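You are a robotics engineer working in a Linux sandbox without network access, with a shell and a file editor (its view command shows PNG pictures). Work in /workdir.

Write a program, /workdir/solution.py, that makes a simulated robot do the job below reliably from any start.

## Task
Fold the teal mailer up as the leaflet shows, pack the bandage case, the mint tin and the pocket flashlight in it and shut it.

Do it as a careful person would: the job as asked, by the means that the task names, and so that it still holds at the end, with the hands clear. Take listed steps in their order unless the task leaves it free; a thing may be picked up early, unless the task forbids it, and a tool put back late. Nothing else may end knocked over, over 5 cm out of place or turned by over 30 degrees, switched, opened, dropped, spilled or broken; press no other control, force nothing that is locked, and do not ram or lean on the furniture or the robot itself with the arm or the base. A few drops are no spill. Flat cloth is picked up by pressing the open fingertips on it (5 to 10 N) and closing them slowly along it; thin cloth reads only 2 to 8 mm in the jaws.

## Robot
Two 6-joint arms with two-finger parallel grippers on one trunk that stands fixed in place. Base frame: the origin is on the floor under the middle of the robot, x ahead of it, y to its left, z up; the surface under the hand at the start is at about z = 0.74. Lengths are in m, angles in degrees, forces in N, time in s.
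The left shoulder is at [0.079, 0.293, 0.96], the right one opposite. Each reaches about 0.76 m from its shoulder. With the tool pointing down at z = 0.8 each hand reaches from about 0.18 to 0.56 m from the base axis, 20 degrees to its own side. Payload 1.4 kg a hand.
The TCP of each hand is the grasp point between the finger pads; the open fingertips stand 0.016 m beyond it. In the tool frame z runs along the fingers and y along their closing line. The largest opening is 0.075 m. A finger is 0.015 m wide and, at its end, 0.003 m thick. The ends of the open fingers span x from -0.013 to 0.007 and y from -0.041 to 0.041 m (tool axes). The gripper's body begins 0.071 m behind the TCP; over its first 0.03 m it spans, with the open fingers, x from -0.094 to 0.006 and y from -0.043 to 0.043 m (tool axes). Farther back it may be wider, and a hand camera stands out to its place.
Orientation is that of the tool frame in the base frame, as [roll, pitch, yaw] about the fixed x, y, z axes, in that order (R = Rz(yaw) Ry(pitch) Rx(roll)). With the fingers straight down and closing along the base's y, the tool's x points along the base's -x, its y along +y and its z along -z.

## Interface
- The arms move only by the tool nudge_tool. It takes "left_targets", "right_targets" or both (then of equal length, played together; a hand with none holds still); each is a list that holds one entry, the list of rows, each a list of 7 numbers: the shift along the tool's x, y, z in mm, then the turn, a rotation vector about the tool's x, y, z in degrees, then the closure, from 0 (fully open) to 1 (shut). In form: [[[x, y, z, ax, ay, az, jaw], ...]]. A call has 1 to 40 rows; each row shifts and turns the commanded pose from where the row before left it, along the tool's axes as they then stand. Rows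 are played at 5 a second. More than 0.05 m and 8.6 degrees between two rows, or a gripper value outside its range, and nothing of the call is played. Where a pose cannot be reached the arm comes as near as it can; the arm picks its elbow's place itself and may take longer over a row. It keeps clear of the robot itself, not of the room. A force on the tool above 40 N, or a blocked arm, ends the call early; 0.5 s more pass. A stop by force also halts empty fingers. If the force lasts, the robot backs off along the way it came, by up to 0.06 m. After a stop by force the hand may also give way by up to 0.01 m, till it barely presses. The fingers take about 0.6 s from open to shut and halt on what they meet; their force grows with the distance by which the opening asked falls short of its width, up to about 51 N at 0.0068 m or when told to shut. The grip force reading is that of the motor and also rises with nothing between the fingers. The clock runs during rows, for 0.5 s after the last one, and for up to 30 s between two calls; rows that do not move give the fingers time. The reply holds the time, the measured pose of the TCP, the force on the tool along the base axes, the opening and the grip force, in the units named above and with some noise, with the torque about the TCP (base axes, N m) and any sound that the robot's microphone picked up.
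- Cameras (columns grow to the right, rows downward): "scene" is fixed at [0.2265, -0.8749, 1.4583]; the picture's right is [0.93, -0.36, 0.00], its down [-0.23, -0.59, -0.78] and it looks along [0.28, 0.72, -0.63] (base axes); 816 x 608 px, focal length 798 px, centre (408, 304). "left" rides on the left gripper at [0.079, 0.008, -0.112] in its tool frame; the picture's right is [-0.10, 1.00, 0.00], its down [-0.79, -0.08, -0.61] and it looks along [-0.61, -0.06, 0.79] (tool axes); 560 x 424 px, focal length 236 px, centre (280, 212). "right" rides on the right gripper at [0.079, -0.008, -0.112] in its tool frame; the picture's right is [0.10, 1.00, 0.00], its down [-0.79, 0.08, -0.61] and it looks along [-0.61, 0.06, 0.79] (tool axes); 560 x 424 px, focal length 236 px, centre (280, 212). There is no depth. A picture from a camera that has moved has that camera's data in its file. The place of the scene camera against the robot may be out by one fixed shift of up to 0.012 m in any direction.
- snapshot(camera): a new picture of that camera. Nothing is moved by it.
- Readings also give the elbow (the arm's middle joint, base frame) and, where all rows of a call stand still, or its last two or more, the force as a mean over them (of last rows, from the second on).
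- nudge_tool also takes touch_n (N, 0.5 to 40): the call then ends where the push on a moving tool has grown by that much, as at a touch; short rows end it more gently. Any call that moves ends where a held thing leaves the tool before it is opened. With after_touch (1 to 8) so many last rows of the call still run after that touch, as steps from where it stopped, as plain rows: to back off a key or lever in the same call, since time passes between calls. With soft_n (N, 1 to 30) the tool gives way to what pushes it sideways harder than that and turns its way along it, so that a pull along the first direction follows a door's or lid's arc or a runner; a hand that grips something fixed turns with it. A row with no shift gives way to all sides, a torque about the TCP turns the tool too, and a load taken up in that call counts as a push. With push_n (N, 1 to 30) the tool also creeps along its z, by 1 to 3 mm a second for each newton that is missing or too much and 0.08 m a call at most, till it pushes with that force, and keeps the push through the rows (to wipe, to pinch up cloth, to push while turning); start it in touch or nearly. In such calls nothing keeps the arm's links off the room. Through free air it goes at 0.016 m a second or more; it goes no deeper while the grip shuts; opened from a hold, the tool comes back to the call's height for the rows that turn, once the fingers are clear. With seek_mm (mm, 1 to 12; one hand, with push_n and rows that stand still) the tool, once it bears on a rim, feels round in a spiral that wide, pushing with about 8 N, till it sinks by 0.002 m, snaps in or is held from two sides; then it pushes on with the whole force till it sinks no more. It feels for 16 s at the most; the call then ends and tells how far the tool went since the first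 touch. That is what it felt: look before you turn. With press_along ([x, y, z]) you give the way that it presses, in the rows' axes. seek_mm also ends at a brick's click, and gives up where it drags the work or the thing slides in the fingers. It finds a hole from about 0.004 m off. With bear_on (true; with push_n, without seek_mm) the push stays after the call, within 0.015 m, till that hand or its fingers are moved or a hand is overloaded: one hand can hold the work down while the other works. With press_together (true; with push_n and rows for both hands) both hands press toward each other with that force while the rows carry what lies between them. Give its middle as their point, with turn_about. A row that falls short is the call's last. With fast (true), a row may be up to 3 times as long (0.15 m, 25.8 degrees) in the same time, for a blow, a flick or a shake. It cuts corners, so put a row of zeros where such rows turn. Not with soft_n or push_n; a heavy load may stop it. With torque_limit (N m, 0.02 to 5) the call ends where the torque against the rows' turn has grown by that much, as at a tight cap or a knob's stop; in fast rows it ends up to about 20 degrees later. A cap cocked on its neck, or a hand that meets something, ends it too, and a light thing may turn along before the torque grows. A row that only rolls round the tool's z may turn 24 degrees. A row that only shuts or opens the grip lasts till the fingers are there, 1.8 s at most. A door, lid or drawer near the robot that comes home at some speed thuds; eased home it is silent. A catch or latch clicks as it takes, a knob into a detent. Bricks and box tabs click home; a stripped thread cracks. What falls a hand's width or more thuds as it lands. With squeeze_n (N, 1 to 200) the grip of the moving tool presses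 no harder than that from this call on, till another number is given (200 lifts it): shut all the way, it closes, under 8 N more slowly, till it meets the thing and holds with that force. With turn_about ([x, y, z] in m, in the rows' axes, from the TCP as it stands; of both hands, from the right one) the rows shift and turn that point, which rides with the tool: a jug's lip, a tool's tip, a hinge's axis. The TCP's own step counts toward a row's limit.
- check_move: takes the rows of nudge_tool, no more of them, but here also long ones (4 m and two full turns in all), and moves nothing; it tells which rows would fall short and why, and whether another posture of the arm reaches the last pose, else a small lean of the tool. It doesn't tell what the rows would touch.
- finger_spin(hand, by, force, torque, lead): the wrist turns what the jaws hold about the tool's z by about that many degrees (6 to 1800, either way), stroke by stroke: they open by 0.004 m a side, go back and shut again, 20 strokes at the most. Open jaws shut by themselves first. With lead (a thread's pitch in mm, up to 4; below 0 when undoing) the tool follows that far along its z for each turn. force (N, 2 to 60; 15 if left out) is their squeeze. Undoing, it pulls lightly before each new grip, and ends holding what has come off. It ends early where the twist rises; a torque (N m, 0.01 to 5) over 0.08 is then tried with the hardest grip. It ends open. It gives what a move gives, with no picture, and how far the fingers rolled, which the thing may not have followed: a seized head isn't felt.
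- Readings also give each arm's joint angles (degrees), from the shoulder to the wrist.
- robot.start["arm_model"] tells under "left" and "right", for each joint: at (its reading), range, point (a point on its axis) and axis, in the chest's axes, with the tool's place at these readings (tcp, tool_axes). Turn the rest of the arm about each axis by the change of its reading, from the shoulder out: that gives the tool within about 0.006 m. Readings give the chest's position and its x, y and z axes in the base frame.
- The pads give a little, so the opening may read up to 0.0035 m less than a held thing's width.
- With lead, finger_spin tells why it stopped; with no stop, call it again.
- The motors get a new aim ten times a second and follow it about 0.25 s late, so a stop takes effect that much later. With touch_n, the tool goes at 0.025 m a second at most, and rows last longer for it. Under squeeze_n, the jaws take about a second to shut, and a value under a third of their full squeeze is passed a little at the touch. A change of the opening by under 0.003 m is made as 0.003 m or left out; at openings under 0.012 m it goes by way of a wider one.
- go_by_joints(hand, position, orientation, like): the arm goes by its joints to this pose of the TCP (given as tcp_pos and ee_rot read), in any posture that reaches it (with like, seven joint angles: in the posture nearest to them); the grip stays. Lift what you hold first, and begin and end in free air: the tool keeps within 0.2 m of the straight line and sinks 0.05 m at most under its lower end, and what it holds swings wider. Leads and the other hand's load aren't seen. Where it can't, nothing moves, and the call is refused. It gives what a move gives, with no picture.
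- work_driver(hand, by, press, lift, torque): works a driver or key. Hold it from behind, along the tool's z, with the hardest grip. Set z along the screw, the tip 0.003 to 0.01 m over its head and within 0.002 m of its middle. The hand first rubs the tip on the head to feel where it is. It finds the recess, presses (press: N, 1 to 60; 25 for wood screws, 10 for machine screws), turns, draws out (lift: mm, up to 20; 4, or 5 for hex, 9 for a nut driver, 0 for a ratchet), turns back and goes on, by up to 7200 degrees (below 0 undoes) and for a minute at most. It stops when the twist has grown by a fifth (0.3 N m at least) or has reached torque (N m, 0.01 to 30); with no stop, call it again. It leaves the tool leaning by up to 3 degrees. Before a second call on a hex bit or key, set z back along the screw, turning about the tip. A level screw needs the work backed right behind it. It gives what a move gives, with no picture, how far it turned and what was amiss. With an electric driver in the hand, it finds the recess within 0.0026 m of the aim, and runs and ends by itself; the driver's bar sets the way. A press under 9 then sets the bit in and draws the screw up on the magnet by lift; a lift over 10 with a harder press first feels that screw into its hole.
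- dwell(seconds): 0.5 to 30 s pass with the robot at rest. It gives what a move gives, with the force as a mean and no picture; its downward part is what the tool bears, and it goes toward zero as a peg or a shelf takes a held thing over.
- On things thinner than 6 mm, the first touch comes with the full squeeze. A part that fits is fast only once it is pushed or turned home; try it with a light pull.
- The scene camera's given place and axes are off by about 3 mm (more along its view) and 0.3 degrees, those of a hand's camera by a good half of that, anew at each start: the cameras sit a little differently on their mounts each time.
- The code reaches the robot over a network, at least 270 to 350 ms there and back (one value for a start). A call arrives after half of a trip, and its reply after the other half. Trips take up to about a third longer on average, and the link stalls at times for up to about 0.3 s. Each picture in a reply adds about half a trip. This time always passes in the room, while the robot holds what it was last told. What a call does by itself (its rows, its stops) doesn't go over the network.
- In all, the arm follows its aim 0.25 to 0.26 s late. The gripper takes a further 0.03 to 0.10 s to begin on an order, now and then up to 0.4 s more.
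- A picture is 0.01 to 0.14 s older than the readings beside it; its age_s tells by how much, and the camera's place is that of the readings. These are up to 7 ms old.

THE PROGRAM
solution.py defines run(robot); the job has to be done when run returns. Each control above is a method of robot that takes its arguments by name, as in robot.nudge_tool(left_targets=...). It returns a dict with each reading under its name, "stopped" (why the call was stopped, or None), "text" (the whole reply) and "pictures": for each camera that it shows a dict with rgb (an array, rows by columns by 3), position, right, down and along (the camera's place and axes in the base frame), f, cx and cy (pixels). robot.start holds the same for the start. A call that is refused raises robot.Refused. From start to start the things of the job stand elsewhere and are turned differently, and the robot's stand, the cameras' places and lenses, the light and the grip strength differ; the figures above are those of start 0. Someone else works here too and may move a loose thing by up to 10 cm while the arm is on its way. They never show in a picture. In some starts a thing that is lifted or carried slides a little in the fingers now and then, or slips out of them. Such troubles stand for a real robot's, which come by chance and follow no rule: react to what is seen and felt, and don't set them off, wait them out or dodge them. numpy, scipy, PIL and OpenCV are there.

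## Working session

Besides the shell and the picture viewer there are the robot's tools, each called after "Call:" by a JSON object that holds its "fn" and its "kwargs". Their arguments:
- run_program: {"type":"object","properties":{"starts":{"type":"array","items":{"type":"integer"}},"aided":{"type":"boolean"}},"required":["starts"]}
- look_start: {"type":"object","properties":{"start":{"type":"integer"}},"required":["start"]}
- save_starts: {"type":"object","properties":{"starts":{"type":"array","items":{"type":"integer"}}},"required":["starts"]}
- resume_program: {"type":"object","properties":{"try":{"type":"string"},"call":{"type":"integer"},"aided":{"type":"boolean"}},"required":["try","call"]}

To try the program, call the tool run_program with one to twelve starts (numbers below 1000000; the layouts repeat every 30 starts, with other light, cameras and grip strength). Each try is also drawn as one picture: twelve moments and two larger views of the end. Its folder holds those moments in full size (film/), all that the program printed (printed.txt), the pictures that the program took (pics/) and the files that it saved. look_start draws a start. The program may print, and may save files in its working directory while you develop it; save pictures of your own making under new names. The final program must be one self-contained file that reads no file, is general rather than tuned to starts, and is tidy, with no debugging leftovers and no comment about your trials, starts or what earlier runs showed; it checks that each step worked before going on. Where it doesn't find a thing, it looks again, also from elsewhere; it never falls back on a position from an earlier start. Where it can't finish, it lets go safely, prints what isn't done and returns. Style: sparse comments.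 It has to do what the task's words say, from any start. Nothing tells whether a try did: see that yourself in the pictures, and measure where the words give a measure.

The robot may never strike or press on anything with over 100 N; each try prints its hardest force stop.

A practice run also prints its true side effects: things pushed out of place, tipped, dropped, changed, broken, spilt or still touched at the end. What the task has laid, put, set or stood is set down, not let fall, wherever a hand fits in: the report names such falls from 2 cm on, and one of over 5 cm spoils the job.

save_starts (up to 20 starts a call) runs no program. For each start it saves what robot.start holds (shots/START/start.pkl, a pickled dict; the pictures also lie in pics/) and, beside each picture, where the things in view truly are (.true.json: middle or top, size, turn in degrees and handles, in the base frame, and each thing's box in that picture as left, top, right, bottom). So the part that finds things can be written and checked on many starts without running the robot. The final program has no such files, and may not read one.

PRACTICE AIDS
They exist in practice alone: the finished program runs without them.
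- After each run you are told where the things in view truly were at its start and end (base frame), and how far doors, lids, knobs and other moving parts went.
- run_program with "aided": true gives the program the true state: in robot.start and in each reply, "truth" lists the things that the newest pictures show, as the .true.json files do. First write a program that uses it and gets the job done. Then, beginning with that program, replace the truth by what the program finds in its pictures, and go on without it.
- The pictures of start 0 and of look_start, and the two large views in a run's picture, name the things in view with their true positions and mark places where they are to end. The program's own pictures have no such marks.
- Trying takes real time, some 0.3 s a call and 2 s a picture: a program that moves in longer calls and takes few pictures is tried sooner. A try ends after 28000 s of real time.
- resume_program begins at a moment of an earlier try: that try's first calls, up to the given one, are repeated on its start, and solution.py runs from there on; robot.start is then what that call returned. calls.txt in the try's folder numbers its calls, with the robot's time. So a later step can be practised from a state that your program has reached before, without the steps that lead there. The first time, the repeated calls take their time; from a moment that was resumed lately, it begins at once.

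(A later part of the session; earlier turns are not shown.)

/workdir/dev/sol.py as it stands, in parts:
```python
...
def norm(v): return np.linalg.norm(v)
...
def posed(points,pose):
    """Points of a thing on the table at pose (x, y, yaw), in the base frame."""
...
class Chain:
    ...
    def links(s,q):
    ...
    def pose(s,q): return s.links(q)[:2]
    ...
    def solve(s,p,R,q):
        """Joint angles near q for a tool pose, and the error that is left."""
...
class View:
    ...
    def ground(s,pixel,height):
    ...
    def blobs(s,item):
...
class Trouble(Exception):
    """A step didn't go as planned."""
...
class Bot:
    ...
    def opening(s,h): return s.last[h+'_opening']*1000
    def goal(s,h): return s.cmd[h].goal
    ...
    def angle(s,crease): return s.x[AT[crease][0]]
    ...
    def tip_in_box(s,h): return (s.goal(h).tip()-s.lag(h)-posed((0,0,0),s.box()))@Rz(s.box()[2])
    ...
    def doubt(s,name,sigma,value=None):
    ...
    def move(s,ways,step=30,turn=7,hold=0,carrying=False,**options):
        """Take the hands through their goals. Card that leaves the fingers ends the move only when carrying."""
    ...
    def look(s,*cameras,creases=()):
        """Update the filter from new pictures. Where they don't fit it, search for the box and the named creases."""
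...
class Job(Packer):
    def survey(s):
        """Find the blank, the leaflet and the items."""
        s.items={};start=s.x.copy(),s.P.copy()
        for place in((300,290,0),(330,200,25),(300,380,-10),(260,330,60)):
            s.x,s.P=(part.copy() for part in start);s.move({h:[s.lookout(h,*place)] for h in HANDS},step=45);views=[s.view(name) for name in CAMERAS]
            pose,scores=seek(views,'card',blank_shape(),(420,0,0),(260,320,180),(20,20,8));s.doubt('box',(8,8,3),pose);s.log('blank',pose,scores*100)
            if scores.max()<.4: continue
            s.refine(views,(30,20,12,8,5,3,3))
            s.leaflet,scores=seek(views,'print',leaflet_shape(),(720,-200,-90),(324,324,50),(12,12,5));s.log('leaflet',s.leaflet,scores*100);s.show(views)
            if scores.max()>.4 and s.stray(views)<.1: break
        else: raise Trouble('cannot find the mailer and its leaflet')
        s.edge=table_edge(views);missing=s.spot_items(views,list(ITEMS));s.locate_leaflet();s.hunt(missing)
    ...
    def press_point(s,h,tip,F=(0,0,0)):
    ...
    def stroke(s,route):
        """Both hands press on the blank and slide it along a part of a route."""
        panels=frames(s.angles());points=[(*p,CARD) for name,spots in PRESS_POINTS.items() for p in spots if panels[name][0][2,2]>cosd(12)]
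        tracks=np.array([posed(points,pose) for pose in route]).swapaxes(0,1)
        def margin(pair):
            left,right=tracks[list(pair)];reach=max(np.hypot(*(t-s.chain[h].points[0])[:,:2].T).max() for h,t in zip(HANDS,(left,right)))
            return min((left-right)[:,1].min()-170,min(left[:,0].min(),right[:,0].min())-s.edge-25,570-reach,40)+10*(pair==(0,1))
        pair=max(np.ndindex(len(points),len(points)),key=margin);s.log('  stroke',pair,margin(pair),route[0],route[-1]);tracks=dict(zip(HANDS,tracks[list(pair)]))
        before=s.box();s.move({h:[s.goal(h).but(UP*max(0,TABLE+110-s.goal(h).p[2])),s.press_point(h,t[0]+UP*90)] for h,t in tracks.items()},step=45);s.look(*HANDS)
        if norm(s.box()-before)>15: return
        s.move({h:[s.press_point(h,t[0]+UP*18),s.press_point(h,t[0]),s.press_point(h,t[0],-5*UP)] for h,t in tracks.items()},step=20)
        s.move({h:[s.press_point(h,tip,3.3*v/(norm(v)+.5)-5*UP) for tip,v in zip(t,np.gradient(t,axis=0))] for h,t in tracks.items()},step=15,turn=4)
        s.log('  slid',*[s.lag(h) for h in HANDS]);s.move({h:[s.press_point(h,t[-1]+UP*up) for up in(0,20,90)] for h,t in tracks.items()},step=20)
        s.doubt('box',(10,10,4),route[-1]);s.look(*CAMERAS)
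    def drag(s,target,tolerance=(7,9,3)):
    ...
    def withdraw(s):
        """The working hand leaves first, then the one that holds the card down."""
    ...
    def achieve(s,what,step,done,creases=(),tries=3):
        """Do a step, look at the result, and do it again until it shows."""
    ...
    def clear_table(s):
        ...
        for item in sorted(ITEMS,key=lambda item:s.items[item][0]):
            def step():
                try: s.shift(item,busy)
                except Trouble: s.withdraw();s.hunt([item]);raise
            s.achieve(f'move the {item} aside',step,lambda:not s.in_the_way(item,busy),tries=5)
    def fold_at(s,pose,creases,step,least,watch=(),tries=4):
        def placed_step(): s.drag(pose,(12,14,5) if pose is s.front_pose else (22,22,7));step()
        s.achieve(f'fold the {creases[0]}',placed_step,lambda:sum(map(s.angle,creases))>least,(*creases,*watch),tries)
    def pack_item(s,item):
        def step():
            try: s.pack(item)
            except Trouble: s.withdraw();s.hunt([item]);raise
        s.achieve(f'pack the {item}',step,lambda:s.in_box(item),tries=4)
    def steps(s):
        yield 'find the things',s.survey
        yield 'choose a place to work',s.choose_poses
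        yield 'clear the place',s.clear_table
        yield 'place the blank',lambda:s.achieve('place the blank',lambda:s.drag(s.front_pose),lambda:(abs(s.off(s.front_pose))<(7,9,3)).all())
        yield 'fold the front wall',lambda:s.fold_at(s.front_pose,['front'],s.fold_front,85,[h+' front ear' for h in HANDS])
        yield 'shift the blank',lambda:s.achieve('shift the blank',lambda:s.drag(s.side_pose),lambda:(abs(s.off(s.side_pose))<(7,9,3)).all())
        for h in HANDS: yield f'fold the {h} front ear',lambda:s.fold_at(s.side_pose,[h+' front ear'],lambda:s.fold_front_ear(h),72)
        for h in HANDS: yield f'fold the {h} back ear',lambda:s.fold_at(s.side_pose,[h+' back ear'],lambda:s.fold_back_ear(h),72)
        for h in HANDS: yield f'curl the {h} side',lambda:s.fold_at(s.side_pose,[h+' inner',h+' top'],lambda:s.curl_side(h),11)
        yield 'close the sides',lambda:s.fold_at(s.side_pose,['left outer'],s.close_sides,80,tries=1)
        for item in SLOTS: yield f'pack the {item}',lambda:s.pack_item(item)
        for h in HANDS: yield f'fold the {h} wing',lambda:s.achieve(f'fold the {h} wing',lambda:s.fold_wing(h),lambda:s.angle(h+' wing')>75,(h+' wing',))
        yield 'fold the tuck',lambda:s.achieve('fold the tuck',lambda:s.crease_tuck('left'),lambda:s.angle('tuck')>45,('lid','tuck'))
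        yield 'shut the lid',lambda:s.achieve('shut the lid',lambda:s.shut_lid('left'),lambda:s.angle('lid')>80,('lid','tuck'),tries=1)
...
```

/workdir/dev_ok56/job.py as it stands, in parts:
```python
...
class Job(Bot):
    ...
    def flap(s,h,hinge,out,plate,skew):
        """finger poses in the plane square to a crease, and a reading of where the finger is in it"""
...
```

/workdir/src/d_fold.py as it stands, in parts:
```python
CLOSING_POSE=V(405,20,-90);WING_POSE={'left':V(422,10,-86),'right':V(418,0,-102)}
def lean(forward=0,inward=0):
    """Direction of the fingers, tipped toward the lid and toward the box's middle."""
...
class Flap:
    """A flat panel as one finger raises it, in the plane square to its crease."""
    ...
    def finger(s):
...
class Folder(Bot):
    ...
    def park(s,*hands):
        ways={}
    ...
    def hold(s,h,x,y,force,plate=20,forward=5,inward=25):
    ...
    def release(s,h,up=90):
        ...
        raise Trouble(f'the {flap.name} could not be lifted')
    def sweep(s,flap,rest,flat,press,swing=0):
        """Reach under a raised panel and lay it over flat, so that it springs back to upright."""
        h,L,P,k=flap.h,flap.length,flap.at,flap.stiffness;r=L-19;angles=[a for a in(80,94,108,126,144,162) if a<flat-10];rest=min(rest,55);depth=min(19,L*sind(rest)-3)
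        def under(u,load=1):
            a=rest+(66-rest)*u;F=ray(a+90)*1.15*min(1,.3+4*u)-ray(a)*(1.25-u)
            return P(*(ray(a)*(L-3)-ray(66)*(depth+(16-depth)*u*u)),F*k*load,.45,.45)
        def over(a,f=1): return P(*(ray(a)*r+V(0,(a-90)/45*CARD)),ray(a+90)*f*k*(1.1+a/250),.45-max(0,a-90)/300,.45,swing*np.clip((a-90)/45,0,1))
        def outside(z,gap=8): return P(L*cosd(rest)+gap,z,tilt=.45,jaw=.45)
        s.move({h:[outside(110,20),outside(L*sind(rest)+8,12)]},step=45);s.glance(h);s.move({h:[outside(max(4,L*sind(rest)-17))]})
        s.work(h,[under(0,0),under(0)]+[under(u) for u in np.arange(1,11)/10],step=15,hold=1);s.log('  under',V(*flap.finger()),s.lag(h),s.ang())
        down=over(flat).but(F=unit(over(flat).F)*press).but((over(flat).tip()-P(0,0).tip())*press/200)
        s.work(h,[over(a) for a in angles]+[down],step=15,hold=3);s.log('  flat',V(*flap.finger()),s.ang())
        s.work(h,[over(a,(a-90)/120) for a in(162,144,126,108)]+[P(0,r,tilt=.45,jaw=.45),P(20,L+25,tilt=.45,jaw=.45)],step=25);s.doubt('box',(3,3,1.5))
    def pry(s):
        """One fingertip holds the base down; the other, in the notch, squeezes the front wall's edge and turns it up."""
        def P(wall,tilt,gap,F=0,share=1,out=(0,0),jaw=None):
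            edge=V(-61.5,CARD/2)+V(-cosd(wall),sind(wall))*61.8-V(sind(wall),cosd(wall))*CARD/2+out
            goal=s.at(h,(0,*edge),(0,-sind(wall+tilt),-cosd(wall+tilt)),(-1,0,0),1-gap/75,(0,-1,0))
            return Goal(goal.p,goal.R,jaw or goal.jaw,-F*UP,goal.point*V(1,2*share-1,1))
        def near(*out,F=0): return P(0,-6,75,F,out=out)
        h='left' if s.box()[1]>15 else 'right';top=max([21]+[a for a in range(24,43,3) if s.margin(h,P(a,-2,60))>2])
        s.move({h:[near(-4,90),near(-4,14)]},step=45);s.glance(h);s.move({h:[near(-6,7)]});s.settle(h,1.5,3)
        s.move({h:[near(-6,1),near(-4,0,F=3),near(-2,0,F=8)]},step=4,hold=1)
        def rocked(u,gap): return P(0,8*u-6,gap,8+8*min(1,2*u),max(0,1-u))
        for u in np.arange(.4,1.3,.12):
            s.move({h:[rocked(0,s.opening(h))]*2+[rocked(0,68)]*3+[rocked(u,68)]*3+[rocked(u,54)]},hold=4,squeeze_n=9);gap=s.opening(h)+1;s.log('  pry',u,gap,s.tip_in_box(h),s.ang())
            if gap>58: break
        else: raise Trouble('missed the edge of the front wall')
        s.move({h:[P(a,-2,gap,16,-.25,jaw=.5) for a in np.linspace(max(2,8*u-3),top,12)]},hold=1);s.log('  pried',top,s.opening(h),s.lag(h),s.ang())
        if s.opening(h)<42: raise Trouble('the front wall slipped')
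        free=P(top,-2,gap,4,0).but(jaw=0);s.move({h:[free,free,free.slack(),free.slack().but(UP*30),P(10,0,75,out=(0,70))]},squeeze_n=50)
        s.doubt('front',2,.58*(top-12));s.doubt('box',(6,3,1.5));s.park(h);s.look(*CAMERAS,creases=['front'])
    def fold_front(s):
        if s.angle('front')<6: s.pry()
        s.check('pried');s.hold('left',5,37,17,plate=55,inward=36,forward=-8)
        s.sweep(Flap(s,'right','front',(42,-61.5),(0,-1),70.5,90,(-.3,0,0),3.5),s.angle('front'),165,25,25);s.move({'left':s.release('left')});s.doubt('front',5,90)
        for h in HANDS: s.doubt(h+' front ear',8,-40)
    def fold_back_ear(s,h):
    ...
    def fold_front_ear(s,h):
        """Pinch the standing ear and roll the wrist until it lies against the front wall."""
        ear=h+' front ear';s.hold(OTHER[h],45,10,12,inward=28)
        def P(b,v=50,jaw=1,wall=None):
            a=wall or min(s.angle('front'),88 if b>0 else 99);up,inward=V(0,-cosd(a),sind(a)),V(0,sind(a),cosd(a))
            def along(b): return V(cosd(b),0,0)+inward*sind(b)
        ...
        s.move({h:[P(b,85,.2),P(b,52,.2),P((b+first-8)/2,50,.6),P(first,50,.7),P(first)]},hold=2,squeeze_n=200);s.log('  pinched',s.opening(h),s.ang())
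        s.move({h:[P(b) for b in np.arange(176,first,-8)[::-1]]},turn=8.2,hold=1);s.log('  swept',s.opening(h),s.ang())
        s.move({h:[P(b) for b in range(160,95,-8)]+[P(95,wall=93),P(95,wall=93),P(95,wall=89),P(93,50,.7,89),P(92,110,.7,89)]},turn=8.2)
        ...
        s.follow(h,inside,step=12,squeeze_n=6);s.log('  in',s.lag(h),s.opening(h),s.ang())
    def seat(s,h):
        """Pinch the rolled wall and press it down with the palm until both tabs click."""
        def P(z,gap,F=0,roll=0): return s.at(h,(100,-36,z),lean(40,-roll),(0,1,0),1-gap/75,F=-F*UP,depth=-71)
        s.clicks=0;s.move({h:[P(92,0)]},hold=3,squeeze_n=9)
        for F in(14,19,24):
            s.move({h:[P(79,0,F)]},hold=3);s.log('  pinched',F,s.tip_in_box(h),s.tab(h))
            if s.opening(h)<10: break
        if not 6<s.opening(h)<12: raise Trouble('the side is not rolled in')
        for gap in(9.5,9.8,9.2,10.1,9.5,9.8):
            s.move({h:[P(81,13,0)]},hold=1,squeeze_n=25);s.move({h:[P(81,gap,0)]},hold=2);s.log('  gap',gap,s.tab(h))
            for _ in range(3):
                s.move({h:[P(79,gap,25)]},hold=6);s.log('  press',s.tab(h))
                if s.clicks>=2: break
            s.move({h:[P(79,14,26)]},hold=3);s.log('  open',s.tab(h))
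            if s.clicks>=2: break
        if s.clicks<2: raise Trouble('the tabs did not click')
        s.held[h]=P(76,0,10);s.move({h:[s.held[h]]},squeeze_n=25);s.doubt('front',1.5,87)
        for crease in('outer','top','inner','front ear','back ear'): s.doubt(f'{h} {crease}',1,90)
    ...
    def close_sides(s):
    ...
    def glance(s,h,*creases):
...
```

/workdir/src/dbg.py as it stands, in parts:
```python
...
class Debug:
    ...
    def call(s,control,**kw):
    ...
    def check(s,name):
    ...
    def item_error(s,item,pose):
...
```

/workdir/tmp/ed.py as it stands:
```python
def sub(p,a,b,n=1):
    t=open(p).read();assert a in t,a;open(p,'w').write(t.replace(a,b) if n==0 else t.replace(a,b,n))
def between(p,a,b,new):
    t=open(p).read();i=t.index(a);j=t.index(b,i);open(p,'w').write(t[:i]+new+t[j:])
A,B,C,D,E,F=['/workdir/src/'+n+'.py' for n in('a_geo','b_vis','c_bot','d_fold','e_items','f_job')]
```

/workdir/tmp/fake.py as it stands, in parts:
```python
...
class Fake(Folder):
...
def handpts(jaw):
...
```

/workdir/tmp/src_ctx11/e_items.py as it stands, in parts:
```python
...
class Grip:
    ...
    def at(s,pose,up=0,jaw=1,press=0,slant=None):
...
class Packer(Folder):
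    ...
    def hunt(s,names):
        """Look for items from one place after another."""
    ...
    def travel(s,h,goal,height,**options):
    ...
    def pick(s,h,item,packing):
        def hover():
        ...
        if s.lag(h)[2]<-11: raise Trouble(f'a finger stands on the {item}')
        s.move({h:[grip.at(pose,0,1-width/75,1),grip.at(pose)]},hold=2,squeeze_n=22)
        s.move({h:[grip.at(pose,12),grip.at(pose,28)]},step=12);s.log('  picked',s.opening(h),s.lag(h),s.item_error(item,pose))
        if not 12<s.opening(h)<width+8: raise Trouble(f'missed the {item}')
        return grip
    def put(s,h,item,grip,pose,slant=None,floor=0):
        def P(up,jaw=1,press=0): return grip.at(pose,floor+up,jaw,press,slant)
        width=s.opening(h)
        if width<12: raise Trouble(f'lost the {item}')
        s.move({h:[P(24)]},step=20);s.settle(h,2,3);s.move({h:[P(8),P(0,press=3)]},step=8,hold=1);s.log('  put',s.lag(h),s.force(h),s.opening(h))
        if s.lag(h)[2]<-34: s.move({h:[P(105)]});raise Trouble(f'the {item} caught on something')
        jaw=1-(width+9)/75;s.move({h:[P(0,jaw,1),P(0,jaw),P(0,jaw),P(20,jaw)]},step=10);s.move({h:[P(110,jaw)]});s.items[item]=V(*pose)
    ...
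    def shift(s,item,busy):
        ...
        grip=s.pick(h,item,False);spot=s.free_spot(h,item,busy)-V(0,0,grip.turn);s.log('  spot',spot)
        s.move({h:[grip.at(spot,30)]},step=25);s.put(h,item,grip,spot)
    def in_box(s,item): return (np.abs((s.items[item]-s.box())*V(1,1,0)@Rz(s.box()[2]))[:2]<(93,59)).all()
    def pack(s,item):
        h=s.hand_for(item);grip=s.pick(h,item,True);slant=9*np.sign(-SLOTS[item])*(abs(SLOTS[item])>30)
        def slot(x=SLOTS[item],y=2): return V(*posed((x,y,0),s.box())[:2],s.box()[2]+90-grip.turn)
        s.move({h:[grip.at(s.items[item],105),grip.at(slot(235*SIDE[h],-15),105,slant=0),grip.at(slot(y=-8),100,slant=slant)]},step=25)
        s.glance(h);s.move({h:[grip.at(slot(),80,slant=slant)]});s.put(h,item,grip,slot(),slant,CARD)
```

```bash
cd /workdir && cat tmp/fake.py | head -60; sed -n '78,86p' runs/098_start76/calls.txt | cut -c1-300; ls runs/098_start76/ | head -50 | tr '\n' ' '
```

```text
import pickle,sys
for f in('a_geo','b_vis','c_bot','d_fold'): exec(open(f'/workdir/src/{f}.py').read())
class Rb: start=pickle.load(open('/workdir/shots/0/start.pkl','rb'))
class Fake(Folder):
    rec=None;stage=''
    def log(s,*a): pass
    ang=check=log_limit=peek=log
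    def look(s,*a,**k): pass
    def move(s,ways,step=30,turn=7,hold=0,**k):
        for h,p in s.plan(ways,step,turn).items():
            s.cmd[h]=p[-1];s.rec+=[(s.stage,h,c) for c in p[1:]]
        s.clicks=2
    def true(s,h): return (s.goal(h).p,s.goal(h).R) if h in s.cmd else Folder.true(s,h)
    def opening(s,h): return 9
def record(pose):
    s=Fake(Rb);s.rec=[];s.x[AT['box']]=pose;s.park();s.rec=[]
    def go(n,f,*a): s.stage=n;f(*a);s.park()
    go('front',s.fold_front)
    for h in HANDS: go('fear'+h[0],s.fold_front_ear,h)
    for h in HANDS: go('bear'+h[0],s.fold_back_ear,h)
    for h in HANDS: go('curl'+h[0],s.curl_side,h)
    go('sides',s.close_sides)
    return s
def handpts(jaw):
    F=[(x,(1-jaw)*37.5+t,z) for x,z,t in((6,16,2.5),(-4,16,2.5),(-25,-8,6),(6,-8,6),(-50,-30,13),(6,-30,13),(-94,-52,21),(6,-60,24))];F=np.array(F)
    return np.vstack([F,F*[1,-1,1],grid((-94,6),(-43,43),(-95,-71)),grid((-80,-10),(-32,32),(-200,-140)),grid((76,100),(-18,18),(-133,-109))])
78 125.6 s snapshot
79 126.1 s snapshot
80 127.5 s nudge_tool
81 131.1 s nudge_tool
82 135.2 s nudge_tool
83 138.8 s nudge_tool
84 141.4 s nudge_tool
85 145.7 s nudge_tool
86 151.8 s nudge_tool
calls.txt ck_011.pkl ck_028.pkl ck_059.pkl ck_075.pkl ck_089.pkl ck_106.pkl ck_120.pkl ck_134.pkl film film.png log.txt pics printed.txt solution.py v008_go.png v011_locate_leaflet.png v013_sight.png v028_achieve.png v031_stroke.png v037_stroke.png v040_stroke.png v046_stroke.png v049_stroke.png v055_stroke.png v059_achieve.png v062_glance.png v075_pry.png v079_glance.png v089_achieve.png v093_glance.png v106_achieve.png v110_glance.png v120_achieve.png v124_glance.png v134_achieve.png 
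```

```bash
cd /workdir && cat > tmp/t11.py <<'E'
exec(open('/workdir/tmp/fake.py').read())
np.set_printoptions(precision=0,suppress=True,linewidth=160)
def segd(a,b,c,d):
    u=np.linspace(0,1,25)[:,None];return np.linalg.norm((a+(b-a)*u)[:,None]-(c+(d-c)*u),axis=-1).min()
for pose in((420,54,-97),(420,0,-90),(435,0,-90)):
    s=Fake(Rb);s.rec=[];s.x[AT['box']]=pose;s.park();s.rec=[];s.x[AT['front']]=8;s.fold_front()
    L=[c for _,h,c in s.rec if h=='left'];R=[c for _,h,c in s.rec if h=='right']
    l=max(L,key=lambda c:norm(c.goal.F)*(abs(c.goal.F[0])+abs(c.goal.F[1])<.1));r=R[-1]
    for h,c in(('left',l),('right',r)):
        q=s.chain[h].solve(*c.pose,c.q)[0];print(h,c.pose[0],q,s.chain[h].links(q)[3].round().tolist())
    A=handpts(1)@l.pose[1].T+l.pose[0];B=handpts(.45)@r.pose[1].T+r.pose[0];D=np.linalg.norm(A[:,None]-B,axis=-1);i,j=np.unravel_index(D.argmin(),D.shape);print(D.min(),handpts(1)[i],handpts(.45)[j])
E
python3 tmp/t11.py
```

```text
left [439.  94. 689.] [ 21.  69.  67.  48.  62. -37.] [[60.0, 300.0, 919.0], [79.0, 293.0, 960.0], [308.0, 204.0, 1055.0], [507.0, 128.0, 919.0], [539.0, 115.0, 842.0], [494.0, 115.0, 814.0]]
right [347.  20. 865.] [ 57.  25. 105.  24. 104. -33.] [[60.0, -300.0, 919.0], [71.0, -283.0, 960.0], [132.0, -191.0, 1200.0], [257.0, -2.0, 1088.0], [294.0, 55.0, 1039.0], [290.0, 33.0, 991.0]]
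118.9419109810553 [-94. -43. -95.] [ -4. -23.  16.]
left [427.  53. 683.] [ 26.  69.  69.  41.  63. -22.] [[60.0, 300.0, 919.0], [78.0, 291.0, 960.0], [299.0, 183.0, 1056.0], [486.0, 91.0, 914.0], [523.0, 73.0, 841.0], [481.0, 76.0, 809.0]]
right [352. -43. 865.] [ 49.  14. 121.  17.  98. -46.] [[60.0, -300.0, 919.0], [73.0, -285.0, 960.0], [115.0, -236.0, 1216.0], [257.0, -73.0, 1086.0], [302.0, -20.0, 1039.0], [294.0, -36.0, 990.0]]
120.45203763745783 [-94. -43. -95.] [ -4. -23.  16.]
left [442.  53. 680.] [ 25.  73.  62.  45.  63. -23.] [[60.0, 300.0, 919.0], [78.0, 291.0, 960.0], [306.0, 183.0, 1039.0], [502.0, 90.0, 911.0], [539.0, 73.0, 837.0], [496.0, 76.0, 805.0]]
right [366. -45. 863.] [ 47.  16. 118.  17.  97. -48.] [[60.0, -300.0, 919.0], [73.0, -285.0, 960.0], [123.0, -232.0, 1214.0], [270.0, -72.0, 1085.0], [318.0, -21.0, 1038.0], [308.0, -37.0, 989.0]]
122.60810742327467 [-94. -43. -95.] [ -4. -23.  16.]
```

View /workdir/runs/098_start76/v079_glance.png

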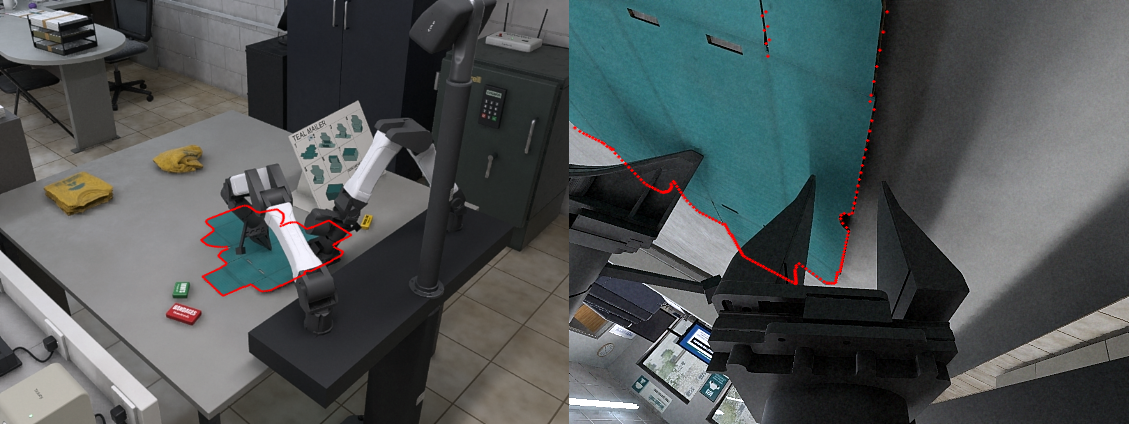

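```bash
cd /workdir && cat > tmp/e.py <<'E'
exec(open('tmp/ed.py').read())
between(D,"    def pry(s):","        def P(wall,tilt","""    def pry(s,h):
        \"\"\"One fingertip holds the base down; the other, in the notch, squeezes the front wall's edge and turns it up.\"\"\"
""")
sub(D,"        h='left' if s.box()[1]>15 else 'right';top=max(","        top=max(")
between(D,"        if s.angle('front')<6: s.pry()","        for h in HANDS: s.doubt(h+' front ear',8,-40)","""        h='left' if s.box()[1]>15 else 'right'
        if s.angle('front')<5: s.pry(h)
        s.check('pried');s.hold(OTHER[h],5,37,17,plate=55,inward=36,forward=-8)
        s.sweep(Flap(s,h,'front',(42,-61.5),(0,-1),70.5,90,(-.3,0,0),3.5),s.angle('front'),165,25,25,DW);s.move({OTHER[h]:s.release(OTHER[h])});s.doubt('front',5,90)
""")
sub(D,"def sweep(s,flap,rest,flat,press,swing=0):","def sweep(s,flap,rest,flat,press,swing=0,seconds=1):")
sub(D,"step=15,hold=3);s.log('  flat',V(*flap.finger()),s.ang())","step=15);s.call('dwell',seconds=seconds);s.log('  flat',V(*flap.finger()),s.ang())")
sub(D,"turn=8.2,hold=1);s.log('  swept'","turn=8.2);s.call('dwell',seconds=DW);s.log('  swept'")
sub(D,"CLOSING_POSE=","DW=20\nCLOSING_POSE=")
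sub(F,"[s.press_point(h,t[0]+UP*18),s.press_point(h,t[0]),s.press_point(h,t[0],-5*UP)]","[s.press_point(h,t[0]+UP*up) for up in(20,10,4,0)]+[s.press_point(h,t[0],-5*UP)]")
E
python3 tmp/e.py; tmp/rs 098_start63 101 'fold the front wall' 'right front ear'
```

```text
(no output)
```

Call:
{"fn": "resume_program", "kwargs": {"try": "098_start63", "call": 101, "aided": true}}

```text
start 63: the program ran to its end; ended at 383 s after 74 calls; force stops 1, the hardest at 40 N; side effects: none; picture: runs/107_start63/film.png
truly, at the start (base frame, m): teal mailer middle [0.431, -0.043, 0.741], turned -103.0 degrees; bandage case middle [0.736, 0.201, 0.748], turned 137.0 degrees; teal mailer inside top [0.435, -0.043, 0.743], turned -103.0 degrees; mint tin middle [0.416, 0.267, 0.748], turned 153.0 degrees; pocket flashlight middle [0.615, -0.283, 0.748], turned -153.0 degrees; teal mailer right front ear middle [0.309, -0.145, 0.741], turned to -0.0 degrees (shut 90.0, open 0.0); teal mailer left front ear middle [0.367, 0.104, 0.741], turned to -0.0 degrees (shut 90.0, open 0.0); teal mailer right outer wall middle [0.4, -0.178, 0.741], turned to 0.0 degrees (shut 90.0, open 0.0); teal mailer front wall middle [0.337, -0.02, 0.741], turned to 0.0 degrees (shut 90.0, open 0.0); teal mailer right wall top middle [0.391, -0.216, 0.741], turned to 0.0 degrees (shut 90.0, open 0.0); teal mailer left wall top middle [0.472, 0.131, 0.741], turned to 0.0 degrees (shut 90.0, open 0.0); teal mailer left inner wall middle [0.481, 0.168, 0.741], turned to 0.0 degrees (shut 90.0, open 0.0); teal mailer left outer wall middle [0.463, 0.093, 0.741], turned to 0.0 degrees (shut 90.0, open 0.0); teal mailer right inner wall middle [0.382, -0.253, 0.741], turned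 to 0.0 degrees (shut 90.0, open 0.0); teal mailer right back ear middle [0.495, -0.189, 0.741], turned to 0.0 degrees (shut 90.0, open 0.0); teal mailer back wall middle [0.526, -0.065, 0.741], turned to -0.0 degrees (shut 90.0, open 0.0)
truly, at the end (base frame, m): teal mailer middle [0.401, 0.002, 0.741], turned -92.0 degrees; bandage case middle [0.61, 0.25, 0.748], turned 133.0 degrees; teal mailer inside top [0.405, 0.002, 0.743], turned -92.0 degrees; mint tin middle [0.463, 0.325, 0.748], turned -176.0 degrees; pocket flashlight middle [0.615, -0.283, 0.748], turned -153.0 degrees; teal mailer right inner wall middle [0.394, -0.214, 0.742], turned to -0.0 degrees (shut 90.0, open 0.0); teal mailer right wall top middle [0.395, -0.176, 0.742], turned to 0.1 degrees (shut 90.0, open 0.0); teal mailer right front ear middle [0.364, -0.095, 0.776], turned to 93.4 degrees (shut 90.0, open 0.0); teal mailer left inner wall middle [0.409, 0.218, 0.742], turned to -0.0 degrees (shut 90.0, open 0.0); teal mailer left front ear middle [0.371, 0.102, 0.776], turned to 93.0 degrees (shut 90.0, open 0.0); teal mailer left wall top middle [0.407, 0.18, 0.742], turned to 0.1 degrees (shut 90.0, open 0.0); teal mailer right outer wall middle [0.397, -0.137, 0.742], turned to 0.0 degrees (shut 90.0, open 0.0); teal mailer left outer wall middle [0.406, 0.141, 0.742], turned to 0.1 degrees (shut 90.0, open 0.0); teal mailer right back ear middle [0.493, -0.129, 0.742], turned to 0.2 degrees (shut 90.0, open 0.0); teal mailer left back ear middle [0.501, 0.126, 0.742], turned to 0.1 degrees (shut 90.0, open 0.0); teal mailer front wall middle [0.34, 0.004, 0.777], turned to 90.3 degrees (shut 90.0, open 0.0)
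truly, parts that move: teal mailer right front ear turns from 90 (shut) to 0 (open) degrees: -0 at the start, -78.9 to 166.8 on the way, 93.4 at the end; teal mailer left front ear turns from 90 (shut) to 0 (open) degrees: -0 at the start, -78.9 to 164.7 on the way, 93 at the end; teal mailer right outer wall turns from 90 (shut) to 0 (open) degrees: 0 at the start, 0 to 0.1 on the way, 0 at the end; teal mailer front wall turns from 90 (shut) to 0 (open) degrees: 0 at the start, 0 to 161.6 on the way, 90.3 at the end; teal mailer right wall top turns from 90 (shut) to 0 (open) degrees: 0 at the start, 0 to 0.1 on the way, 0.1 at the end; teal mailer left wall top turns from 90 (shut) to 0 (open) degrees: 0 at the start, 0 to 0.1 on the way, 0.1 at the end; teal mailer left inner wall turns from 90 (shut) to 0 (open) degrees: 0 at the start, 0 to 0 on the way, -0 at the end; teal mailer left outer wall turns from 90 (shut) to 0 (open) degrees: 0 at the start, 0 to 0.1 on the way, 0.1 at the end
```

```bash
cd /workdir && tmp/lg '/stroke|slid/d'
```

```text
== fold the front wall 101 cpu1
CK 101 fold the front 176s
CK 101 pried 176s
look 105 glance 1.1% (441,1,-91)  | T+8,+2,+0
STOP 107 row 3 (right hand): the force on the tool passed its limit at 40
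TROUBLE stopped in row 3 (right hand): the force on the to | T+8,+2,+0
look 113 achieve 0.8% (441,2,-91)  | T+11,+4,-1
CK 113 fold the front 201s
CK 113 pried 201s
look 117 glance 1.2% (441,2,-91)  | T+11,+4,-1
  under (54,56) (9,-0,2) | T+12,+4,+0 FW=56
  flat (47,160) | T+13,+3,+0 FW=162 LFE=-79 RFE=-79
look 127 achieve 1.2% (446,4,-91) front=96 lfe=-41 rfe=-43 | T+8,+1,-0 FW=97 LFE=-45 RFE=-45
== shift the blank 127 cpu3
CK 127 shift the blank 253s
look 149 achieve 0.8% (389,0,-90)  | T+8,+2,-1
== fold the left front ear 149 cpu5
CK 149 fold the left front ear 282s
look 153 glance 0.9% (389,0,-90)  | T+8,+3,-1
  pinched 1.9 | T+7,+3,+0 FW=88 LFE=10
  swept 2.4 | T+11,+3,-4 FW=84 LFE=165
look 162 achieve 0.9% (392,1,-94) front=90 lfe=90 | T+8,+2,-0 FW=89 LFE=93
== fold the right front ear 162 cpu6
CK 162 fold the right front ear 332s
look 166 glance 0.9% (392,1,-94)  | T+8,+1,-0
  pinched 1.9 | T+6,+2,-1 RFE=11
  swept 2.4 | T+9,+1,+2 FW=85 RFE=167
look 175 achieve 0.9% (393,1,-92) rfe=90 | T+8,+1,-0 FW=90 RFE=93
CK 175 END 382s
| T+8,+1,-0
```

```bash
cd /workdir
cat > tmp/e.py <<'E'
exec(open('tmp/ed.py').read())
sub(D,"DW=20\n","")
sub(D,"165,25,25,DW)","165,25,25,20)")
sub(D,"seconds=DW","seconds=15")
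sub(D,"s.log('  pried',top,","s.call('dwell',seconds=12);s.log('  pried',top,")
between(D,"    def seat(s,h):","        s.held[h]=P(76,0,10)","""    def seat(s,h):
        \"\"\"Pinch the rolled wall, ease the grip so that the tabs stay over their slots, and press with the palm.\"\"\"
        def P(gap,F=0): return s.at(h,(100,-36,79+2*(F==0)),lean(40),(0,1,0),1-gap/75,F=-F*UP,depth=-71)
        s.clicks=0;s.move({h:[P(0).but(UP*11)]},hold=3,squeeze_n=9)
        for F in(14,19,24):
            s.move({h:[P(0,F)]},hold=3);s.log('  pinched',F,s.tip_in_box(h),s.tab(h))
            if s.opening(h)<10: break
        if not 6<s.opening(h)<13: raise Trouble('the side is not rolled in')
        for gap in(9.5,9.8,9.2,10.1,9.5,8.6,9.8,9.2,10.1,9.5):
            s.move({h:[P(13)]},hold=1,squeeze_n=25);s.move({h:[P(gap)]},hold=2);s.log('  gap',gap,s.tab(h))
            s.move({h:[P(gap,25)]},hold=6)
            if s.clicks<2: s.call('dwell',seconds=5)
            s.log('  press',s.tab(h));s.move({h:[P(14,26)]},hold=8);s.log('  open',s.tab(h))
            if s.clicks>=2: break
        else: raise Trouble('the tabs did not click')
""")
sub(D,"s.held[h]=P(76,0,10)","s.held[h]=P(0,11)")
sub(D,"s.doubt('front',1.5,87)","s.doubt('front',1.5,89)")
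sub(F,"        yield 'close the sides',lambda:s.fold_at(s.side_pose,['left outer'],s.close_sides,80,tries=1)\n","        yield 'close the sides',s.erect\n")
sub(F,"    def pack_item(s,item):","""    def erect(s):
        s.drag(s.side_pose,(22,22,7));s.check('erect');s.close_sides();s.park();s.look(*CAMERAS)
    def pack_item(s,item):""")
between(F,"        def step():\n            try: s.pack(item)","    def steps(s):","""        def step():
            try: s.pack(item)
            except Trouble:
                s.withdraw()
                if not s.look_inside(item): s.hunt([item])
        s.achieve(f'pack the {item}',step,lambda:item in s.packed,tries=5)
""")
sub(F,"s.items={};start=","s.items={};s.packed=set();start=")
between(E,"        s.move({h:[grip.at(pose,0,1-width/75,1)","    def put(s","""        s.move({h:[grip.at(pose,0,1-width/75,1),grip.at(pose)]},hold=2,squeeze_n=22)
        if not 12<s.opening(h)<width+8: raise Trouble(f'missed the {item}')
        s.move({h:[grip.at(pose,12),grip.at(pose,28)]},step=12,carrying=True);s.log('  picked',s.opening(h),s.lag(h),s.item_error(item,pose))
        return grip
    def set_back(s,h,item,grip):
        \"\"\"If the hand still holds the item, return it to where it lay.\"\"\"
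        if s.goal(h).jaw==1 and s.opening(h)>12: s.travel(h,grip.at(s.items[item],40),105);s.put(h,item,grip,s.items[item])
""")
sub(E,"if s.lag(h)[2]<-34: s.move({h:[P(105)]});raise","if s.lag(h)[2]<-34: raise")
sub(E,"        s.move({h:[grip.at(spot,30)]},step=25);s.put(h,item,grip,spot)\n","""        try: s.move({h:[grip.at(spot,30)]},step=25,carrying=True);s.put(h,item,grip,spot)
        except Trouble: s.set_back(h,item,grip);raise
""")
between(E,"    def in_box(s,item)","    def pack(s","""    def see_inside(s,h,item):
        \"\"\"Note the item as packed if the hand's camera shows it on the box's floor.\"\"\"
        view=s.look(h)[0]
        for hull in view.blobs(item):
            p=(view.ground(hull[:,0].mean(0),14)-posed((0,0,0),s.box()))@Rz(s.box()[2]);s.log('  inside',p,cv2.contourArea(hull))
            if cv2.contourArea(hull)>150 and(abs(p[:2])<(90,55)).all(): s.packed.add(item);s.items.pop(item,None)
        return item in s.packed
    def look_inside(s,item):
        for h in HANDS:
            s.park();s.travel(h,s.at(h,(35,-20,125),lean(20),jaw=0),125)
            if s.see_inside(h,item): return True
""")
between(E,"        s.move({h:[grip.at(s.items[item],105),grip.at(slot(235","\0" if 0 else "s.put(h,item,grip,slot(),slant,CARD)","""        way=[grip.at(s.items[item],105),grip.at(slot(235*SIDE[h],-15),105,slant=0),grip.at(slot(y=-8),100,slant=slant)]
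        try:
            s.move({h:way},step=25,carrying=True);s.glance(h);s.move({h:[grip.at(slot(),80,slant=slant)]},carrying=True)
            """)
sub(E,"s.put(h,item,grip,slot(),slant,CARD)","""s.put(h,item,grip,slot(),slant,CARD)
        except Trouble: s.set_back(h,item,grip);raise
        if not s.see_inside(h,item): raise Trouble(f'the {item} is not in the box')""")
E
python3 tmp/e.py; tail -32 src/e_items.py; tmp/rs; python3 -c "import sys;sys.path.insert(0,'dev');import sol"
```

```text
        spots=grid(np.arange(340,560,15),np.arange(150,545,15)*-SIDE[h],[TABLE]);out=spots-s.chain[h].points[0]
        gaps=[np.linalg.norm(spots[:,None]-busy,axis=-1).min(1)-25-ITEMS[item][1]/2,s.leaflet_gap(spots[:,None])-110,490-np.hypot(*out[:,:2].T)]
        gaps+=[np.hypot(*(spots[:,:2]-pose[:2]).T)-100 for other,pose in s.items.items() if other!=item]
        i=(np.minimum(np.min(gaps,0),10)-np.hypot(*(spots[:,:2]-s.items[item][:2]).T)/25).argmax()
        return V(*spots[i,:2],heading(out[i]))
    def shift(s,item,busy):
        """Move an item to a free place where it is easy to pick up."""
        h=s.hand_for(item)
        if s.best_grip(h,item,False) is None: s.pull(h,item);s.sight(h,item,lambda:Grip(0,26).at((*s.items[item][:2],0),70,0));return
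        grip=s.pick(h,item,False);spot=s.free_spot(h,item,busy)-V(0,0,grip.turn);s.log('  spot',spot)
        try: s.move({h:[grip.at(spot,30)]},step=25,carrying=True);s.put(h,item,grip,spot)
        except Trouble: s.set_back(h,item,grip);raise
    def see_inside(s,h,item):
        """Note the item as packed if the hand's camera shows it on the box's floor."""
        view=s.look(h)[0]
        for hull in view.blobs(item):
            p=(view.ground(hull[:,0].mean(0),14)-posed((0,0,0),s.box()))@Rz(s.box()[2]);s.log('  inside',p,cv2.contourArea(hull))
            if cv2.contourArea(hull)>150 and(abs(p[:2])<(90,55)).all(): s.packed.add(item);s.items.pop(item,None)
        return item in s.packed
    def look_inside(s,item):
        for h in HANDS:
            s.park();s.travel(h,s.at(h,(35,-20,125),lean(20),jaw=0),125)
            if s.see_inside(h,item): return True
    def pack(s,item):
        h=s.hand_for(item);grip=s.pick(h,item,True);slant=9*np.sign(-SLOTS[item])*(abs(SLOTS[item])>30)
        def slot(x=SLOTS[item],y=2): return V(*posed((x,y,0),s.box())[:2],s.box()[2]+90-grip.turn)
        way=[grip.at(s.items[item],105),grip.at(slot(235*SIDE[h],-15),105,slant=0),grip.at(slot(y=-8),100,slant=slant)]
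        try:
            s.move({h:way},step=25,carrying=True);s.glance(h);s.move({h:[grip.at(slot(),80,slant=slant)]},carrying=True)
            s.put(h,item,grip,slot(),slant,CARD)
        except Trouble: s.set_back(h,item,grip);raise
        if not s.see_inside(h,item): raise Trouble(f'the {item} is not in the box')
```

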